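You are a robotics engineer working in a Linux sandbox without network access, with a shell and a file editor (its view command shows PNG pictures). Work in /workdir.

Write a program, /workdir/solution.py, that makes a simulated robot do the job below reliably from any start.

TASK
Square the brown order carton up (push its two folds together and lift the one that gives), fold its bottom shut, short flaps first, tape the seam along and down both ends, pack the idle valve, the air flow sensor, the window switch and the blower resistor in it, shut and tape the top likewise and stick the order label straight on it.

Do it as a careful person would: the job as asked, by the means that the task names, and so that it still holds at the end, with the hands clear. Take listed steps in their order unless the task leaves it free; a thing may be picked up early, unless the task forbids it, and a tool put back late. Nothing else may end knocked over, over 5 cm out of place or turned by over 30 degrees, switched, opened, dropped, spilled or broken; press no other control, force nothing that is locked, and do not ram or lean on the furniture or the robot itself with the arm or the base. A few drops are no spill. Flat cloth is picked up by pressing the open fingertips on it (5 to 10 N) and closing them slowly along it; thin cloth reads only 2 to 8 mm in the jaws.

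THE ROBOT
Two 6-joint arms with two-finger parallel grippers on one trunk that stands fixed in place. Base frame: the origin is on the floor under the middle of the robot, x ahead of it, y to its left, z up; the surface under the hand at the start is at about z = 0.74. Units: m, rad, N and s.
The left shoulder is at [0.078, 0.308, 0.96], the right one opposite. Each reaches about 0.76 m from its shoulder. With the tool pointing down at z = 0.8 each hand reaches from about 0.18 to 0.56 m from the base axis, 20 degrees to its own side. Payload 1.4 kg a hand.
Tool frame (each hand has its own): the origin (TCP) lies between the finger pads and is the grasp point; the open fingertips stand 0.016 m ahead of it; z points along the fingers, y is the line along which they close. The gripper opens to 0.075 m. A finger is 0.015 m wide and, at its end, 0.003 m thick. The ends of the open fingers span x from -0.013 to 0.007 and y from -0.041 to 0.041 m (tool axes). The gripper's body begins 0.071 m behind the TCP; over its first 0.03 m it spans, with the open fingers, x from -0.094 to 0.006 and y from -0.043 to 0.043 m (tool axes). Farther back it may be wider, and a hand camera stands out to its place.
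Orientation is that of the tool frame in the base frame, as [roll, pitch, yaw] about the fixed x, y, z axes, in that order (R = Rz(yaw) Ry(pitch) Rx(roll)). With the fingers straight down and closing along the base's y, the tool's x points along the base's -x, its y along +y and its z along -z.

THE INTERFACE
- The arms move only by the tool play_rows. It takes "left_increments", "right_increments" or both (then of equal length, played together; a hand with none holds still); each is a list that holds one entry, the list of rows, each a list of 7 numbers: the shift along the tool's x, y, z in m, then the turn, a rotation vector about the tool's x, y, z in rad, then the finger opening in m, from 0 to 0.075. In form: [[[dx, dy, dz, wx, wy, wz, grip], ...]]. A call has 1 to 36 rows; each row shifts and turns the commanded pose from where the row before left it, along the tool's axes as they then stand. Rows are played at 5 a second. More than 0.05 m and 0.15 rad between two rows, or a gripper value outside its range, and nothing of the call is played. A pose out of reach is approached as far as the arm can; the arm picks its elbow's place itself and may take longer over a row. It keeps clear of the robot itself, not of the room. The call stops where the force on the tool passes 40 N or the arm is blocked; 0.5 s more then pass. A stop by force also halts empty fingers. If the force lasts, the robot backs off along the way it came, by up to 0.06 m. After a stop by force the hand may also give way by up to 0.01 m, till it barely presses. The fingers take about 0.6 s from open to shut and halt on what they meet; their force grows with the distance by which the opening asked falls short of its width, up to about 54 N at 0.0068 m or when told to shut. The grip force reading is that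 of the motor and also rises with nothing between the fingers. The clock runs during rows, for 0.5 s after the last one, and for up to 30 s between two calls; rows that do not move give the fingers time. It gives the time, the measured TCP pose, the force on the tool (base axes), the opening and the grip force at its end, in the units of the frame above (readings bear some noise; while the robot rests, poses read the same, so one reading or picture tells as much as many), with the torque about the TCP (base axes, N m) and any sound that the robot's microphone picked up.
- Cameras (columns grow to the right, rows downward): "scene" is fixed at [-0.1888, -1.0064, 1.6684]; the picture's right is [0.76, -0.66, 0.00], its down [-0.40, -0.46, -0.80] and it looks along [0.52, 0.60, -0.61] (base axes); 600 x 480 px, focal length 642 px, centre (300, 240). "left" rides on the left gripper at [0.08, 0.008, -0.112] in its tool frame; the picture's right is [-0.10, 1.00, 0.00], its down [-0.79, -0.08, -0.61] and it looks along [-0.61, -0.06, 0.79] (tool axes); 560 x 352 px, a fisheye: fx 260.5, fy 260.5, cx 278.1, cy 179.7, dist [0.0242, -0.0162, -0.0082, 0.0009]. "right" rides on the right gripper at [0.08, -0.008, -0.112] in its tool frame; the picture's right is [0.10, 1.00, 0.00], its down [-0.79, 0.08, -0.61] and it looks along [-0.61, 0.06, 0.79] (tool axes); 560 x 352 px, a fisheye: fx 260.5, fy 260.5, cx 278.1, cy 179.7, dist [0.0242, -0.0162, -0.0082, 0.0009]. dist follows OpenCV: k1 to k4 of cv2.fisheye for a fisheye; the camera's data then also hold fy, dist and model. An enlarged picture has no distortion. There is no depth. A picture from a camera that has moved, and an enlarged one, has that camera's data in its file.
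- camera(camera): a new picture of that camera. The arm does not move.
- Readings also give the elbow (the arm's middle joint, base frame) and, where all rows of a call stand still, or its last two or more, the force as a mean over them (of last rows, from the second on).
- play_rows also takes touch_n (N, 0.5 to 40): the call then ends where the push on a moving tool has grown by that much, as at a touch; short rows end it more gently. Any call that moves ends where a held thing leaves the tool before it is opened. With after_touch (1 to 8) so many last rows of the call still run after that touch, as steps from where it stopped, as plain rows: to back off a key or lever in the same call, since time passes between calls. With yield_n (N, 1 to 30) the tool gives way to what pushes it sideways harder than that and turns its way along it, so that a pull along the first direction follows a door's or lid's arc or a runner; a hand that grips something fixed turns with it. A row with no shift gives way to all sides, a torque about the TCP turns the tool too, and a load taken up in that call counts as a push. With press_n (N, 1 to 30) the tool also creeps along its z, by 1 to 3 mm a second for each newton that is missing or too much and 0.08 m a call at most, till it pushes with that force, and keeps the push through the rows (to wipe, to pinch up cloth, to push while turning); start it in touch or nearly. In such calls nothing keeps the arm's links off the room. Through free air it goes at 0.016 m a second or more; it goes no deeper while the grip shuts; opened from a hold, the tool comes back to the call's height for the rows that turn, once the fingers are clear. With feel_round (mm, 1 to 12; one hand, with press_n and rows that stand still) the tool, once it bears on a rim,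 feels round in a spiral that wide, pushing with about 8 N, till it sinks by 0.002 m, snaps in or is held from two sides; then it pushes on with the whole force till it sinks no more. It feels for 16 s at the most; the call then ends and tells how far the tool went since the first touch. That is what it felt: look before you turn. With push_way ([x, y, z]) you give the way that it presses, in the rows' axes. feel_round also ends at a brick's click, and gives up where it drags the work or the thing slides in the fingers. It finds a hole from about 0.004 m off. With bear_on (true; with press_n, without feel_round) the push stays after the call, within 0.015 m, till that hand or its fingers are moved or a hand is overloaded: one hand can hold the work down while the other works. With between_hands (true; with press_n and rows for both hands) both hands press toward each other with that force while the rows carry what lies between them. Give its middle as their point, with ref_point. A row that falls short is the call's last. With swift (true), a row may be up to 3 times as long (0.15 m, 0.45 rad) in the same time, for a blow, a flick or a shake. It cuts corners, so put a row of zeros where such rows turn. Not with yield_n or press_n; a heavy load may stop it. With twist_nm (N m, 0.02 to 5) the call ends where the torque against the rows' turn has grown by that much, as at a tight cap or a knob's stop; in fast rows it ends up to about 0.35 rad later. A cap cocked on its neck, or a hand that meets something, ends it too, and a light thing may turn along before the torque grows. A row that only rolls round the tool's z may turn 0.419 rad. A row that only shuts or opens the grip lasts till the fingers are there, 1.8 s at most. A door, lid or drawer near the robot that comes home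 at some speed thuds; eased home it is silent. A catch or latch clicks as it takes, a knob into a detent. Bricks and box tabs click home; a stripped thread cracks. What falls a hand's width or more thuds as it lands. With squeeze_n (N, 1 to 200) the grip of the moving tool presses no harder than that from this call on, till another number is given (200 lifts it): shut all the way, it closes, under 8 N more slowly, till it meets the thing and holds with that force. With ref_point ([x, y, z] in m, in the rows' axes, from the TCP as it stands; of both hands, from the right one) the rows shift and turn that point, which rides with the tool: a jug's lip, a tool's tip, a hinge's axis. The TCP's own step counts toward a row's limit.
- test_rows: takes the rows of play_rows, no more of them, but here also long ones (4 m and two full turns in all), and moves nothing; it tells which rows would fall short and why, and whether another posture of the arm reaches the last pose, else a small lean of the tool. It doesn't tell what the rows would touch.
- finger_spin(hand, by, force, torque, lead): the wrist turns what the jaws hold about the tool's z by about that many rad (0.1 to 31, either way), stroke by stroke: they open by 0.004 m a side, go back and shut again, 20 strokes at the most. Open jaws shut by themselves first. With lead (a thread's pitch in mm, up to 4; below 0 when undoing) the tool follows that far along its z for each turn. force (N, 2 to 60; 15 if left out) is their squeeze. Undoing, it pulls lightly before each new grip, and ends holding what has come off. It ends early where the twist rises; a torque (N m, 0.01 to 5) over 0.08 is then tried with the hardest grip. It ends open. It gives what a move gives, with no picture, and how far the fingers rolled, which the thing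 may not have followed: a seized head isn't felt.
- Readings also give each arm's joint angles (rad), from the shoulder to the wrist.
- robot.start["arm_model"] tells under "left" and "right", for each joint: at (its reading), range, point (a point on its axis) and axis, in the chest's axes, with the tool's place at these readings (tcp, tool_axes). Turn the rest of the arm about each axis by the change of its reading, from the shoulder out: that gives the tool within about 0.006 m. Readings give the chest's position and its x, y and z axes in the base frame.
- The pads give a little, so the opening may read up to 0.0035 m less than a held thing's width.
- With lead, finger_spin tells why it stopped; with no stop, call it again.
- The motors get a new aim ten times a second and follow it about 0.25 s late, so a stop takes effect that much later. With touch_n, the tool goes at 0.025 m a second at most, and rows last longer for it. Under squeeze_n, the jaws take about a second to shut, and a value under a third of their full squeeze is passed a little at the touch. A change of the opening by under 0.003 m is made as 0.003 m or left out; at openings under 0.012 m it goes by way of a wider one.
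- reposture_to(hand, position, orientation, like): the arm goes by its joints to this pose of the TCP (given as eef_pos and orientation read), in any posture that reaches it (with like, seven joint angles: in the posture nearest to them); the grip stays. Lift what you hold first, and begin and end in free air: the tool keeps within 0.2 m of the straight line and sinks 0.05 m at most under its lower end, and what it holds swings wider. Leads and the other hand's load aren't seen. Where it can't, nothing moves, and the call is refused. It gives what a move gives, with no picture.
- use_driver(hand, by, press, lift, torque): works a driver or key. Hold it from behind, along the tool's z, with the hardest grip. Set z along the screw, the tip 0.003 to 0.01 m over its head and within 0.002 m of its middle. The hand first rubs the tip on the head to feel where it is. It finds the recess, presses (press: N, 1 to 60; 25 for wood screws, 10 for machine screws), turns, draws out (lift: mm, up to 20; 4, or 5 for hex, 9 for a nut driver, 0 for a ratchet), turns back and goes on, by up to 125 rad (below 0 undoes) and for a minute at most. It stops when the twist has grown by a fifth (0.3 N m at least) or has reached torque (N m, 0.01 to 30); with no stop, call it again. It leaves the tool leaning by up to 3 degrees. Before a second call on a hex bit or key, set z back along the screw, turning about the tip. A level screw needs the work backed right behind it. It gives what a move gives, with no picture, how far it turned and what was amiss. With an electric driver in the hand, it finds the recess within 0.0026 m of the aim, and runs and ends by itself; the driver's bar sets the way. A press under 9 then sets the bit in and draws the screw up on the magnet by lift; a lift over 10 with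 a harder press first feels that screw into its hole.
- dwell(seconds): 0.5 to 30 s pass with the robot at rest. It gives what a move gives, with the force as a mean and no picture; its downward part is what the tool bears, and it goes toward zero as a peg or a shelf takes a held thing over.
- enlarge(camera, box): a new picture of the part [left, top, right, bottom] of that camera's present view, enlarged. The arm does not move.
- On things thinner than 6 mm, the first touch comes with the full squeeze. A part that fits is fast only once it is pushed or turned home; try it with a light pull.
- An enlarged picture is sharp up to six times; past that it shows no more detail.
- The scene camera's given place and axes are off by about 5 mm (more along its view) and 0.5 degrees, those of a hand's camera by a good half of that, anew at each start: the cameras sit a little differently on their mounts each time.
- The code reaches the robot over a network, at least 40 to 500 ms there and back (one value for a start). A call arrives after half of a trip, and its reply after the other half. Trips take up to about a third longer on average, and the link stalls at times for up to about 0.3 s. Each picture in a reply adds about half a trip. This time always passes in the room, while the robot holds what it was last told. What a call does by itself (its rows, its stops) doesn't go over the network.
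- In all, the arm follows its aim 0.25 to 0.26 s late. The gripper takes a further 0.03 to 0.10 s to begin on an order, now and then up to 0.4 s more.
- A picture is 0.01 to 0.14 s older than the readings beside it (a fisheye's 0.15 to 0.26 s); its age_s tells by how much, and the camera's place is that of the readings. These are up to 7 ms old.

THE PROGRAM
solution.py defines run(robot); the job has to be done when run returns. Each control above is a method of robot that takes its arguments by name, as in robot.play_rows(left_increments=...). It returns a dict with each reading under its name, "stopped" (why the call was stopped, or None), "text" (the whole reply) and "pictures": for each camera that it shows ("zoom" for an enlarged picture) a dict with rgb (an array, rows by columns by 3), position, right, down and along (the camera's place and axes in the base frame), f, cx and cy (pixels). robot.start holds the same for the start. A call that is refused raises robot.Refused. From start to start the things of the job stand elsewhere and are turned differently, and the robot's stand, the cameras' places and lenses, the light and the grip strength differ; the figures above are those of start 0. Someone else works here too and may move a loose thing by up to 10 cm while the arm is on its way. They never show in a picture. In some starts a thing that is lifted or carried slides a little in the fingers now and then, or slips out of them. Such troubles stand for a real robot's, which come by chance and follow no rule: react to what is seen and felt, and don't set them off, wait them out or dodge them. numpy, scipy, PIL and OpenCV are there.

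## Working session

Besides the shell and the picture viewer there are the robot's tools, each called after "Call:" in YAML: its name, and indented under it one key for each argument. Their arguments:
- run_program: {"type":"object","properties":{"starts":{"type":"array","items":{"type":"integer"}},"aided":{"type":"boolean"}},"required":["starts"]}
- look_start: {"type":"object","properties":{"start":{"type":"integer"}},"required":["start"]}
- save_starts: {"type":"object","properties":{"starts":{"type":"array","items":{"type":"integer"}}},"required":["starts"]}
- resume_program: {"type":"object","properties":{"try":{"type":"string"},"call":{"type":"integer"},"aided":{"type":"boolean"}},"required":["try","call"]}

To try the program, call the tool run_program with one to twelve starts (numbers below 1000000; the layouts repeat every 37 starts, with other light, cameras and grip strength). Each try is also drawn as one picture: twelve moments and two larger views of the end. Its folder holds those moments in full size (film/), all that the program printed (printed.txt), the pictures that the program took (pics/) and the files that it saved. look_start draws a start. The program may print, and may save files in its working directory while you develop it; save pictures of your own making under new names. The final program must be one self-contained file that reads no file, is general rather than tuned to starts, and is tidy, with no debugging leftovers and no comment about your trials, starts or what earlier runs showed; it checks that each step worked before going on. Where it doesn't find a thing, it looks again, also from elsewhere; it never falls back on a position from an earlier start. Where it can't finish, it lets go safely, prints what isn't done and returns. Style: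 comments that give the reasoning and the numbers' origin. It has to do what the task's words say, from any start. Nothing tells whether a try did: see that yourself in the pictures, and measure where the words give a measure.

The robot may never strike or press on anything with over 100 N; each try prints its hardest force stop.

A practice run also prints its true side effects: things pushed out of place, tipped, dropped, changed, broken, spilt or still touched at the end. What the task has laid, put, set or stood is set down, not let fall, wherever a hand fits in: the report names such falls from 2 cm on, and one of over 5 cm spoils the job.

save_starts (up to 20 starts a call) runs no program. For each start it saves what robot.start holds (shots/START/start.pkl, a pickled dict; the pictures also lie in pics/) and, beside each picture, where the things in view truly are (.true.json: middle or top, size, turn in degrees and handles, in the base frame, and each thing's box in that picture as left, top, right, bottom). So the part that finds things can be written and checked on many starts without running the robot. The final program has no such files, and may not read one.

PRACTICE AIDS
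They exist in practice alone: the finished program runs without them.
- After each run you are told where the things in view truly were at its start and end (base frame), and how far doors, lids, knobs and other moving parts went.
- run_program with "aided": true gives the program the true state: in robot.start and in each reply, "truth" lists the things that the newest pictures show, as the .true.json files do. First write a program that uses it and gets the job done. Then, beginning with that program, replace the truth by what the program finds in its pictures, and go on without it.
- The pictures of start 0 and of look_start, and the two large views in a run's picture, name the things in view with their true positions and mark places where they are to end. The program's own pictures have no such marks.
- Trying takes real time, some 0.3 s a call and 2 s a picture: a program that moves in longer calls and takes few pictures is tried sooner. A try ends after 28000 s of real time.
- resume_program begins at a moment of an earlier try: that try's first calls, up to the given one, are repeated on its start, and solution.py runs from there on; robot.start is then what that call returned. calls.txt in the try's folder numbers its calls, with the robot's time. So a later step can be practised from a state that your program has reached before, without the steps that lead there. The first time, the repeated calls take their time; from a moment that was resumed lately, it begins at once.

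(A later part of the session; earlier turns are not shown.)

```bash
cd /workdir && ls runs/022_start12 runs/023_start12 runs/020_start12; cat runs/022_start12/printed.txt | cut -c1-220 | head -70
```

```text
runs/020_start12:
calls.txt
film
film.png
pics
printed.txt
solution.py
state.pkl

runs/022_start12:
calls.txt
film
film.png
pics
printed.txt
solution.py
state.pkl

runs/023_start12:
calls.txt
film
film.png
pics
printed.txt
solution.py
state.pkl
   t=79.9 bbf=-0 lbf=-0 rbf=0 btf=-1 ltf=1 rtf=-0 bw=86 lw=94 rw=94
      box [0.4694 0.0319 0.8297] x [ 0.09 -1.    0.01] yaw -84.8 z [ 1.    0.09 -0.  ] n 9 res 4.0
 right t=87.8 aim [ 0.4805 -0.0916  0.8445] err mm [-0.7 -2.9 -6.7] dq [-0.4  0.8 -0.1  0.6  0.3  0.1] F [ 0.5 -1.6  3.3] gap 0.0597 0.1
 left t=87.8 aim [0.4581 0.1553 0.8486] err mm [-6.1  0.8 -6.5] dq [ 0.   0.4  0.9  0.1 -0.   0.3] F [-1.4  0.7  1. ] gap 0.0 42.6
   t=87.8 bbf=-0 fbf=1 lbf=-0 rbf=0 btf=-1 ftf=0 ltf=1 rtf=-0 bw=87 lw=93 rw=93
      box [0.4701 0.0343 0.8294] x [ 0.09 -1.    0.02] yaw -84.6 z [ 1.    0.09 -0.  ] n 11 res 4.3
 right t=89.7 aim [ 0.4805 -0.0916  0.8445] err mm [-1.3 -0.1 -6.7] dq [ 0.   0.9 -0.1  0.4 -0.   0.2] F [ 1.  -7.1  3.9] gap 0.0597 0.0
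 left t=89.7 aim [0.4581 0.1553 0.8486] err mm [-5.8 -1.9 -5.8] dq [-0.3  0.3  0.9 -0.2 -0.  -0.2] F [-2.6  6.2  1.5] gap 0.0 42.9
   t=89.7 bbf=-0 fbf=1 lbf=-0 rbf=0 btf=-1 ltf=1 rtf=-0 bw=89 lw=91 rw=91
      box [0.4707 0.0342 0.8296] x [ 0.1 -1.   0. ] yaw -84.5 z [1.  0.1 0. ] n 10 res 2.6
 right t=91.8 aim [ 0.4808 -0.0916  0.9108] err mm [-0.2 -0.4 -0.2] dq [-0.   0.1  0.2 -0.4 -0.1  0.2] F [ 3.3 -5.9 -4.1] gap 0.0597 0.2
 left t=91.8 aim [0.4581 0.1553 0.9086] err mm [ 1.2 -1.7 -3.1] dq [-0.3  0.1  0.6 -1.4  0.2 -0.2] F [-0.4  5.1 -3.9] gap 0.0 42.5
   t=91.8 bbf=-0 lbf=-0 rbf=0 btf=-1 ltf=1 rtf=-0 bw=92 lw=88 rw=88
      box [0.4743 0.0334 0.8958] x [ 0.07 -1.    0.04] yaw -85.7 z [0.99 0.08 0.06] n 9 res 3.4
 right t=94.8 aim [ 0.4464 -0.1569  0.9104] err mm [2.8 0.9 2.3] dq [ 0.2  0.  -0.1 -1.6 -0.2  0.8] F [-0.2 -3.2 -4.1] gap 0.0597 0.3
 left t=94.8 aim [0.4237 0.0901 0.9082] err mm [-4.3 -3.3 -3.6] dq [-0.3  0.7 -0.1  0.4 -0.9  0.3] F [ 6.1  5.2 -1.3] gap 0.0 42.7
   t=94.8 bbf=-0 fbf=1 lbf=-0 rbf=0 btf=-1 ltf=1 rtf=-0 bw=92 lw=88 rw=88
      box [ 0.4339 -0.0305  0.8937] x [ 0.09 -0.99  0.05] yaw -84.8 z [ 0.9   0.06 -0.43] n 10 res 3.4
 right t=97.9 aim [ 0.412  -0.2222  0.9101] err mm [-2.6 10.1  6.7] dq [1.2 0.2 0.1 0.9 2.3 0.4] F [-2.7  2.1  0.2] gap 0.0597 0.1
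 left t=97.9 aim [0.3894 0.0248 0.9079] err mm [  0.4 -15.8   9.6] dq [-0.9  0.2 -0.4 -2.7 -2.5 -0.5] F [ 6.6 -0.2  0. ] gap 0.0 42.5
   t=97.9 bbf=0 fbf=1 lbf=-0 rbf=0 btf=-1 ftf=1 ltf=1 rtf=-0 bw=64 lw=116 rw=116
      box [ 0.399  -0.1007  0.8652] x [ 0.01 -0.98 -0.17] yaw -89.5 z [ 1.    0.01 -0.  ] n 11 res 28.8
 right t=101.2 aim [ 0.4113 -0.2235  0.9101] err mm [ 0.9 11.6 11.2] dq [ 1.1  0.1 -0.   1.4  3.6 -0.5] F [-5.7  0.3  2.7] gap 0.0597 0.7
 left t=101.2 aim [0.3887 0.0235 0.9079] err mm [  0.1 -18.1   9.8] dq [-1.2  0.3 -0.3 -3.2 -2.4 -0.9] F [5.2 1.1 0. ] gap 0.0 42.8
   t=101.2 bbf=0 fbf=1 lbf=-0 rbf=0 btf=-1 ftf=1 ltf=1 rtf=-0 bw=66 lw=114 rw=114
      box [ 0.3983 -0.1043  0.8649] x [ 0.02 -0.98 -0.18] yaw -88.8 z [ 1.    0.02 -0.  ] n 11 res 27.8
   t=103.7 bbf=0 fbf=1 lbf=-0 rbf=0 btf=-1 ftf=1 ltf=1 rtf=-0 bw=63 lw=117 rw=117
      box [ 0.4017 -0.1043  0.8446] x [ 0.06 -1.   -0.02] yaw -86.6 z [ 1.    0.06 -0.  ] n 11 res 30.9
   t=108.4 bbf=0 fbf=1 lbf=-0 rbf=0 btf=-1 ltf=1 rtf=-0 bw=86 lw=94 rw=94
      box [ 0.4012 -0.1208  0.8295] x [ 0.08 -1.    0.02] yaw -85.6 z [1.   0.08 0.  ] n 10 res 5.3
SAVED state after call 79 t=108
```

```bash
cd /workdir && for r in 020 021 023; do echo "== $r"; sed -n '/^def run/,/^import os/p' runs/${r}_start12/solution.py; done; grep -E "lw=|left t|right t" runs/020_start12/printed.txt | cut -c1-170 | head -40; grep -E "lw=|box" runs/023_start12/printed.txt | sed 's/.*lw=/lw=/' | paste - - | cut -c1-150
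```

```text
== 020
def run(robot):
    g=Arms(robot); R=g.arm['right']; L=g.arm['left']
    cam(g,'right'); print(TRUTH.get('red tape gun'))
    G=pose([0.554,-0.42,0.77],rot(Z,20)); H=grasp_T(55); T=G@H
    Rl=frame_zy([1,-1.2,-2],X+Y)
    g.line({'right':pose([0,0,.1])@T,'left':held_at([.42,.07,.85],Rl)},grip={'right':.05})
    g.line({'right':T,'left':held_at([.42,.07,.755],Rl)},pace=.01); g.settle('right'); rep(g,'right')
    g.set_grip('right',0,6); rep(g,'right'); gunerr(g,H,'grasp')
    R.weight=4.5; R.weight_at=at(inv(H),[.01,0,0]); R.push_at=at(inv(H),ROLLER)
    g.line({'right':pose([0,0,.12])@T,'left':L.aim},push={'left':-10*Z},pace=.01,rest=2);rep(g,'right','up');gunerr(g,H,'up')
    g.line({'right':pose([0,0,.07])@T},pace=.01,rest=2);rep(g,'right','down');gunerr(g,H,'down')
    t=rot(Z,-168)@X; p=np.array([.55,-.08,.765])
    P=lambda s,z,a=25: gun_pose(p+s*t+z*Z,t,a)@H
    g.line({'right':P(0,.05)},rest=2);rep(g,'right');g.settle('right');rep(g,'right');gunerr(g,H,'over')
    def look(): hzoom(g,'left',at(R.tool,R.push_at)); zoomat(g,[.5,-.09,.79],130)
    look()
    g.line({'right':P(0,0)},pace=.01,rest=2,push={'right':-6*Z});rep(g,'right','press');gunerr(g,H,'press');look()
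    g.line({'right':P(.05,0)},pace=.005,rest=2);rep(g,'right','lay');gunerr(g,H,'lay');look()
    g.line({'right':P(.10,0)},pace=.005,rest=2);rep(g,'right','lay');gunerr(g,H,'lay');look()
    g.line({'right':P(.13,.04)},pace=.005,rest=2,push={'right':0*Z});rep(g,'right','lift');gunerr(g,H,'lift');look()
    g.line({'right':P(.18,.05)},pace=.005,rest=2);rep(g,'right','lift');gunerr(g,H,'lift');look()
    save(g,H=H,p=p,t=t)
import os as _os, sys as _sys, threading as _th
== 021
def run(robot):
    g=Arms(robot); e=load(g,'020_start12'); H=e['H']; R=g.arm['right']; L=g.arm['left']
    def look(): zoomat(g,at(R.tool,R.push_at)+[.03,0,0],130)
    for az,p,a,F in ((-168,[.50,-.10,.765],25,15),(-175,[.46,-.14,.765],-5,12),(-165,[.52,-.16,.765],55,12)):
        t=rot(Z,az)@X; p=np.array(p)
        P=lambda s,z,a=a: gun_pose(p+s*t+z*Z,t,a)@H
        g.line({'right':P(0,.04)},rest=1)
        g.line({'right':P(0,0)},pace=.01,rest=2,push={'right':-F*Z});rep(g,'right','press');g.wait(1)
        g.line({'right':P(.07,0)},pace=.005,rest=2);rep(g,'right','lay');look()
        g.line({'right':P(.08,.03)},pace=.005,rest=2,push={'right':0*Z});rep(g,'right','lift');look()
        print(list(TRUTH))
import os as _os, sys as _sys, threading as _th
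== 023
def run(robot):
    g=Arms(robot); e=load(g,'022_start12'); R=g.arm['right']; L=g.arm['left']
    B=e['B']; u=unit(B[:3,0]*[1,1,0]);v=cross(Z,u); zt=.744
    c=B[:3,3]-.03*v; c[2]=zt+.088
    RR=frame_zy(-u-Z*1.0+.3*v,-u); RL=frame_zy(u-Z*1.0+.3*v,-u)
    g.line({'right':[held_at(c+.19*u+.05*Z,RR),held_at(c+.145*u,RR)],'left':[held_at(c-.19*u+.05*Z,RL),held_at(c-.145*u,RL)]},grip={'right':0,'left':0})
    g.settle(*SIDES)
    P=lambda m:{'right':held_at(m+.124*u,RR),'left':held_at(m-.124*u,RL)}
    g.line(P(c),pace=.005)
    g.stay(SIDES,5,push={'right':-5*u,'left':5*u}); rep(g,'right');rep(g,'left');box_true(g)
    R.weight=L.weight=.55
    for dz in (.03,.06,.09,.11,.125): g.line(P(c+dz*Z+.25*dz*v),pace=.008); box_true(g)
    for k in range(3): g.wait(.5); box_true(g)
    rep(g,'right');rep(g,'left')
    m=c+.03*v; m[2]=zt+.165
    g.line(P(m),pace=.006);box_true(g)
    R.weight=L.weight=0
    g.stay(SIDES,5,push={'right':0*u,'left':0*u})
    g.line({'right':[pose(.04*u)@R.aim,pose(.06*u+.06*Z)@R.aim],'left':[pose(-.04*u)@L.aim,pose(-.06*u+.06*Z)@L.aim]},pace=.015)
    B=box_true(g); save(g,B=B)
import os as _os, sys as _sys, threading as _th
 right t=10.5 aim [ 0.5216 -0.4504  0.7539] err mm [-0.4 -0.   1.2] dq [-0.  -0.1 -0.2  0.5  0.1 -0.1] F [ 0.9  0.1 -2.2] gap 0.0499 0.0
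 right t=12.5 aim [ 0.5216 -0.4504  0.7539] err mm [-0.4 -0.   1.4] dq [-0.  -0.2 -0.2  0.5  0.   0.1] F [ 0.4  0.6 -0.4] gap 0.0218 58.2
up right t=15.9 aim [ 0.7036 -0.4188  0.89  ] err mm [-0.9  0.6  0.2] dq [-0.  -0.3  0.5 -0.3  0.1  0.1] F [ 0.   0.4 -7.8] gap 0.0218 58.0
down right t=18.2 aim [ 0.7036 -0.4188  0.84  ] err mm [ 1.6 -0.3  8. ] dq [-0.  -0.7 -0.1  0.1  0.1  0. ] F [-0.4  0.6 -1.9] gap 0.0218 57.9
 right t=23.3 aim [ 0.55  -0.08   0.815] err mm [ 1.6 -0.5  0.5] dq [ 0.4 -0.3  0.  -0.3 -1.   0.3] F [ 7.8 -1.5 -2.8] gap 0.0218 57.9
 right t=26.2 aim [ 0.55  -0.08   0.815] err mm [0.  0.3 1.6] dq [-0.1  0.1 -0.4  0.5  0.2 -0.3] F [ 0.6  0.3 -2. ] gap 0.0218 58.1
press right t=28.9 aim [ 0.55  -0.08   0.765] err mm [-0.5 -0.6  2.7] dq [-0.1 -0.7  0.8 -0.4  0.2  0. ] F [0.1 1.  5.5] gap 0.0218 57.7
lay right t=32.3 aim [ 0.5011 -0.0904  0.765 ] err mm [5.8 2.5 3.5] dq [ 0.  -0.1 -0.1 -0.9  0.4 -0.3] F [5.9 0.4 1. ] gap 0.0218 58.1
lay right t=35.9 aim [ 0.4522 -0.1008  0.765 ] err mm [6.8 2.5 3.4] dq [ 0.  -0.2  0.3 -1.5  0.4 -0.3] F [5.4 0.  1.1] gap 0.0218 58.5
lift right t=39.4 aim [ 0.4228 -0.107   0.805 ] err mm [-5.  -0.4 -2. ] dq [-0.2 -0.1  0.6  0.3  0.3 -0.2] F [ 4.1  1.1 -4. ] gap 0.0218 57.9
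lift right t=43.0 aim [ 0.3739 -0.1174  0.815 ] err mm [-0.7 -0.6  0.3] dq [-0.  -0.2  0.1  0.3 -0.1 -0.3] F [ 6.   0.2 -3.9] gap 0.0218 58.3
lw=94 rw=94	      box [ 0.401  -0.1189  0.8294] x [ 0.07 -1.    0.02] yaw -86.2 z [1.   0.07 0.  ] n 11 res 4.4
lw=94 rw=94	      box [ 0.4042 -0.1178  0.8508] x [ 0.05 -1.   -0.  ] yaw -87.2 z [ 0.99  0.05 -0.16] n 11 res 4.9
lw=94 rw=94	      box [ 0.4084 -0.1172  0.8757] x [ 0.04 -1.   -0.01] yaw -87.7 z [ 0.93  0.04 -0.38] n 10 res 5.6
lw=94 rw=94	      box [ 0.4093 -0.1177  0.8984] x [ 0.03 -1.    0.01] yaw -88.4 z [ 0.72  0.01 -0.69] n 11 res 5.1
lw=94 rw=94	      box [ 0.4005 -0.1182  0.9139] x [ 0.01 -1.    0.02] yaw -89.3 z [ 0.26 -0.02 -0.96] n 11 res 4.9
lw=94 rw=94	      box [ 0.4044 -0.1181  0.9295] x [ 0.01 -1.    0.02] yaw -89.6 z [ 0.26 -0.02 -0.97] n 11 res 5.4
lw=94 rw=94	      box [ 0.404  -0.1181  0.9295] x [ 0.01 -1.    0.02] yaw -89.7 z [ 0.26 -0.02 -0.97] n 11 res 5.7
lw=94 rw=94	      box [ 0.404  -0.1181  0.9295] x [ 0.01 -1.    0.02] yaw -89.7 z [ 0.26 -0.02 -0.97] n 11 res 5.7
lw=94 rw=94	      box [ 0.404  -0.1181  0.9295] x [ 0.01 -1.    0.02] yaw -89.7 z [ 0.26 -0.02 -0.97] n 11 res 5.7
lw=95 rw=95	      box [ 0.4081 -0.1178  0.8901] x [ 0.02 -1.    0.  ] yaw -89.1 z [ 0.19 -0.   -0.98] n 11 res 6.3
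lw=94 rw=94	      box [ 0.4058 -0.117   0.8774] x [ 0.02 -1.    0.  ] yaw -89.0 z [-0. -0. -1.] n 10 res 5.0
```

```bash
cd /workdir && ls runs | head -30 | tr '\n' ' '; for d in runs/0[012]*; do echo "$d $(grep -o "load(g,'[0-9_a-z]*'" $d/solution.py) $(grep -c 135 $d/solution.py)"; done | tr '\n' ';'
```

```text
003_start0 004_start2 005_start12 006_start12 007_start12 008_start12 008_start15 009_start12 010_start12 011_start12 012_start12 013_start12 014_start12 015_start12 016_start12 017_start12 018_start12 019_start12 020_start12 021_start12 022_start12 023_start12 024_start12 025_start12 026_start12 027_start12 028_start12 029_start12 030_start12 031_start12 runs/003_start0  0;runs/004_start2  0;runs/005_start12  0;runs/006_start12  3;runs/007_start12  2;runs/008_start12  0;runs/008_start15  0;runs/009_start12  3;runs/010_start12  1;runs/011_start12  1;runs/012_start12  1;runs/013_start12  0;runs/014_start12  1;runs/015_start12  0;runs/016_start12  0;runs/017_start12  1;runs/018_start12  0;runs/019_start12  0;runs/020_start12  0;runs/021_start12 load(g,'020_start12' 0;runs/022_start12  1;runs/023_start12 load(g,'022_start12' 1;runs/024_start12 load(g,'023_start12' 3;runs/025_start12 load(g,'023_start12' 3;runs/026_start12 load(g,'023_start12' 4;runs/027_start12 load(g,'023_start12' 4;runs/028_start12 load(g,'023_start12' 4;runs/029_start12 load(g,'023_start12' 4;
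```

```bash
cd /workdir && for r in 022 017; do echo "== $r"; sed -n '/^def run/,/^import os/p' runs/${r}_start12/solution.py | head -32; done;  grep -E "lw=|left t|right t" runs/017_start12/printed.txt | sed 's/dq \[[^]]*\]//; s/bbf.*lw=/lw=/' | cut -c1-130 | head -40
```

```text
== 022
def run(robot):
    g=Arms(robot); R=g.arm['right']; L=g.arm['left']; NCALL[0]+=42
    cmd=pickle.load(open('/workdir/runs/017_start12/state.pkl','rb'))[0]
    for h in SIDES: g.arm[h].sent=cmd[h]
    B=box_true(g); u,v=B[:3,0],B[:3,2]; zt=.744
    c=B[:3,3]+.02*Z
    RR=frame_zy(-u*np.cos(.6)+v*np.sin(.6),Z)
    if RR[0,0]>0: RR=RR@rot(Z,180)
    RL=frame_zy(u-Z*1.2+.35*v,-u)
    g.line({'right':[held_at(c+.2*u+.12*Z,R.aim[:3,:3]),held_at(c+.2*u+.06*Z,RR),held_at(c+.15*u,RR)],'left':[held_at(c-.16*u+.14*Z,RL)]*2+[held_at(c-.145*u,RL)]},grip={'right':.06,'left':0})
    g.line({'right':held_at(c+.124*u,RR),'left':held_at(c-.124*u,RL)},pace=.005); rep(g,'right');rep(g,'left');box_true(g)
    g.stay(SIDES,5,push={'right':-6*u,'left':6*u}); rep(g,'right');rep(g,'left');box_true(g)
    goal=np.array([.40,-.10,zt+.165])
    def P(t,dz=0):
        c1=c+.06*Z; m=c1+(goal-c1)*min(1,t*1.5)+dz*Z; Q=rot(u,-90*t)
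        return {'right':held_at(m+.124*u,Q@RR),'left':held_at(m-.124*u,RL)}
    R.weight=L.weight=.55
    for t in (0,.33,.66,1): g.line(P(t),pace=.012); rep(g,'right');rep(g,'left');box_true(g)
    g.line(P(1,-.035),pace=.005);box_true(g)
    R.weight=L.weight=0
    g.stay(SIDES,5,push={'right':0*u,'left':0*u})
    g.line({'right':[pose(.04*u)@R.aim,pose(.06*u+.08*Z-.05*v)@R.aim],'left':[pose(-.04*u)@L.aim,pose(-.06*u+.08*Z-.05*v)@L.aim]},pace=.015)
    B=box_true(g); save(g,B=B)
import os as _os, sys as _sys, threading as _th
== 017
def run(robot):
    g=Rig(robot); C=g.load('/workdir/runs/012_start12/state.pkl')['C']; u,v=C[:3,0],C[:3,1]
    tp=lambda h:(at(inv(C),at(g.meas(h),[0,0,.016]))*1000).round(1)
    RR=frame_zy(-u-Z*1.3+v*.6,-u)
    arc=lambda a,r=.172:tip(at(C,[.108+r*np.cos(np.radians(a)),0,.006+r*np.sin(np.radians(a))]),RR)
    g.go(right=[arc(70,.165),arc(90)],step=.01,push={'right':-5*Z-u});angles(g)
    RL=g.aim['left'][:3,:3]
    g.go(left=[tip(at(C,[-.14,0,.03]),RL),tip(at(C,[-.2,-.06,.09]),RL),tip(at(C,[-.3,-.1,.2]),RL)]);angles(g)
    g.go(right=[arc(105),arc(120),arc(135)],step=.01,push={'right':-4*Z-u});angles(g);print(tp('right'),g.force('right'))
    g.go(right=[arc(145)],step=.01);angles(g);print(tp('right'),g.force('right'))
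    g.take(robot.dwell(seconds=30));angles(g)
    g.go(right=[arc(130,.18)],step=.01,push={'right':0*u})
    for a in (110,95,80,65): g.go(right=arc(a,.178),step=.01);angles(g)
    g.go(right=arc(55,.25),step=.01);angles(g)
    g.save(C=C)
import os as _os, sys as _sys, threading as _th
   t=29.1 lw=88 rw=88 [0.465, 0.025, 0.743] -79.0 0
   t=32.5 lw=88 rw=88 [0.465, 0.025, 0.743] -79.0 0
   t=36.2 lw=135 rw=135 [0.468, 0.014, 0.743] -82.0 0
   t=37.6 lw=135 rw=135 [0.471, 0.023, 0.743] -83.0 0
   t=68.3 lw=135 rw=135 [0.472, 0.027, 0.743] -84.0 0
   t=72.0 lw=112 rw=112 [0.47, 0.025, 0.743] -85.0 0
   t=73.7 lw=96 rw=96 [0.47, 0.025, 0.743] -85.0 0
   t=75.5 lw=94 rw=94 [0.47, 0.025, 0.743] -85.0 0
   t=77.2 lw=94 rw=94 [0.47, 0.025, 0.743] -85.0 0
   t=79.8 lw=94 rw=94 [0.47, 0.025, 0.743] -85.0 0
```

```bash
cd /workdir && for r in 012 011; do echo "== $r"; sed -n '/^def run/,/^import os/p' runs/${r}_start12/solution.py | head -24; done;  cat runs/012_start12/printed.txt | sed 's/dq \[[^]]*\]//; s/bbf.*lw=/lw=/' | cut -c1-150 | head -30
```

```text
== 012
def run(robot):
    g=Rig(robot)
    t=g.truth['inside']; Rc=rot(Z,t['yaw']); u,v=Rc[:,0],Rc[:,1]
    zt=t['top'][2]-.089
    C=pose(np.array([*t['top'][:2],zt])+.0445*v,Rc)
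    tp=lambda h:(at(inv(C),at(g.meas(h),[0,0,.016]))*1000).round(1)
    RL=frame_zy(u-Z*2+.7*v,-u); RR=frame_zy(-u-Z*1.7+.6*v,-u)
    g.go(left=tip(at(C,[-.135,0,.12]),RL),right=tip(at(C,[.31,0,.12]),RR),grips={'left':0,'right':0})
    g.go(left=tip(at(C,[-.128,0.005,.003]),RL),right=tip(at(C,[.31,0,-.004]),RR),step=.015)
    z0=tp('right')[2]/1000; print(tp('left'),tp('right'),g.force('left'),g.force('right'))
    hh=.011
    g.go(right=[tip(at(C,[.305,0,z0+hh]),RR),tip(at(C,[.28,0,z0+hh]),RR)],step=.005)
    print('h',hh,tp('right'))
    for f in (5,10,15,20,25):
        g.go(right=tip(at(C,[.278,0,z0+hh+.02*(f>5)]),RR),left=g.aim['left'],hold=4,step=.004,push={'right':-f*u,'left':f*u*.7-Z*f*.3})
        print(f,tp('left'),tp('right'),g.force('right'));angles(g)
        if g.truth['left wall']['now']>7: break
    for a in (20,35,50,70,90,50):
        r=.165
        g.go(right=tip(at(C,[.112+r*np.cos(np.radians(a)),0,z0+r*np.sin(np.radians(a))]),frame_zy(-u-Z*1.7*(1-a/200)+v*.6,-u)),left=g.aim['left'],step=.01,push={'right':-3*u,'left':0*u})
        print(a,tp('left'),tp('right'),g.force('right'));angles(g)
    g.save(C=C)
import os as _os, sys as _sys, threading as _th
== 011
def run(robot):
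    g=Rig(robot)
    t=g.truth['inside']; Rc=rot(Z,t['yaw']); u,v=Rc[:,0],Rc[:,1]
    zt=t['top'][2]-.089
    C=pose(np.array([*t['top'][:2],zt])+.0445*v,Rc)
    zoomat(g,at(C,[.29,-.09,0]),100);zoomat(g,at(C,[.08,-.11,0]),100);zoomat(g,at(C,[-.12,-.09,0]),100)
    tp=lambda h:(at(inv(C),at(g.meas(h),[0,0,.016]))*1000).round(1)
    RL=frame_zy(u-Z*1.7,-u); RR=frame_zy(-u-Z*1.7,-u)
    g.go(left=tip(at(C,[-.135,0,.12]),RL),right=tip(at(C,[.31,0,.12]),RR),grips={'left':0,'right':0})
    g.go(left=tip(at(C,[-.13,0.005,.003]),RL),right=tip(at(C,[.31,0,-.004]),RR),step=.015)
    z0=tp('right')[2]/1000; print(tp('left'),tp('right'),g.force('left'),g.force('right'))
    for hh in (.011,.009,.007,.005,.003):
        g.go(right=[tip(at(C,[.305,0,z0+hh]),RR),tip(at(C,[.275,0,z0+hh]),RR)],step=.005)
        print('h',hh,tp('right'))
        g.go(right=g.aim['right'],left=g.aim['left'],hold=4,push={'right':-12*u,'left':12*u})
        g.zoom('right',[200,90,360,210])
        g.go(right=tip(at(C,[.275,0,z0+.03]),RR),left=g.aim['left'],step=.004,push={'right':-28*u,'left':24*u})
        print(tp('left'),tp('right'),g.force('right'));angles(g)
        if g.truth['left wall']['now']>5: break
        g.go(right=tip(at(C,[.275,0,z0+hh]),RR),left=g.aim['left'],step=.005,push={'right':0*u,'left':0*u})
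    g.zoom('left',[200,90,360,210])
    g.save(C=C)
import os as _os, sys as _sys, threading as _th
[-131.    -2.5    6.9] [310.4  -4.5   3.9] [-3.6  3.4 13. ] [-1.8 -0.7  7.2]
h 0.011 [281.3  -2.1  10.8]
5 [-129.9   -2.9    7.1] [273.   -3.1  11.3] [ 7.3 -5.3 -2.6]
   t=9.9 lw=2 None None None
10 [-128.9   -3.1    7.3] [270.2  -7.2  32.7] [ 2.9 -8.7 -3.4]
   t=12.6 lw=2 None None None
15 [-127.5   -3.3    7.3] [267.1  -6.8  35. ] [  3.  -13.7  -2.4]
   t=14.3 lw=10 None None None
20 [-130.8   -2.5    7. ] [269.6  -5.8  55.1] [ 7.2 -5.3 -1.1]
   t=15.6 lw=7 None None None
35 [-130.8   -2.5    7. ] [262.7  -0.8  92.4] [ 6.7 -7.5  1. ]
   t=17.2 lw=7 None None None
50 [-131.    -2.4    6.9] [251.4  16.1 131.8] [ 8.2 -9.7  1.5]
   t=18.9 lw=7 None None None
70 [-130.9   -2.4    7. ] [167.9   7.7 166.8] [ 6.8 -4.   1.2]
   t=20.8 lw=69 rw=69 None None None
90 [-131.2   -2.3    6.9] [112.9   2.9 179.3] [ 6.4 -5.4  2.2]
   t=22.7 lw=88 rw=88 None None None
50 [-131.1   -2.3    6.9] [211.2   7.3 140. ] [-5.6 -1.   2.4]
   t=25.8 lw=52 rw=52 None None None
SAVED state.pkl after call 21
```

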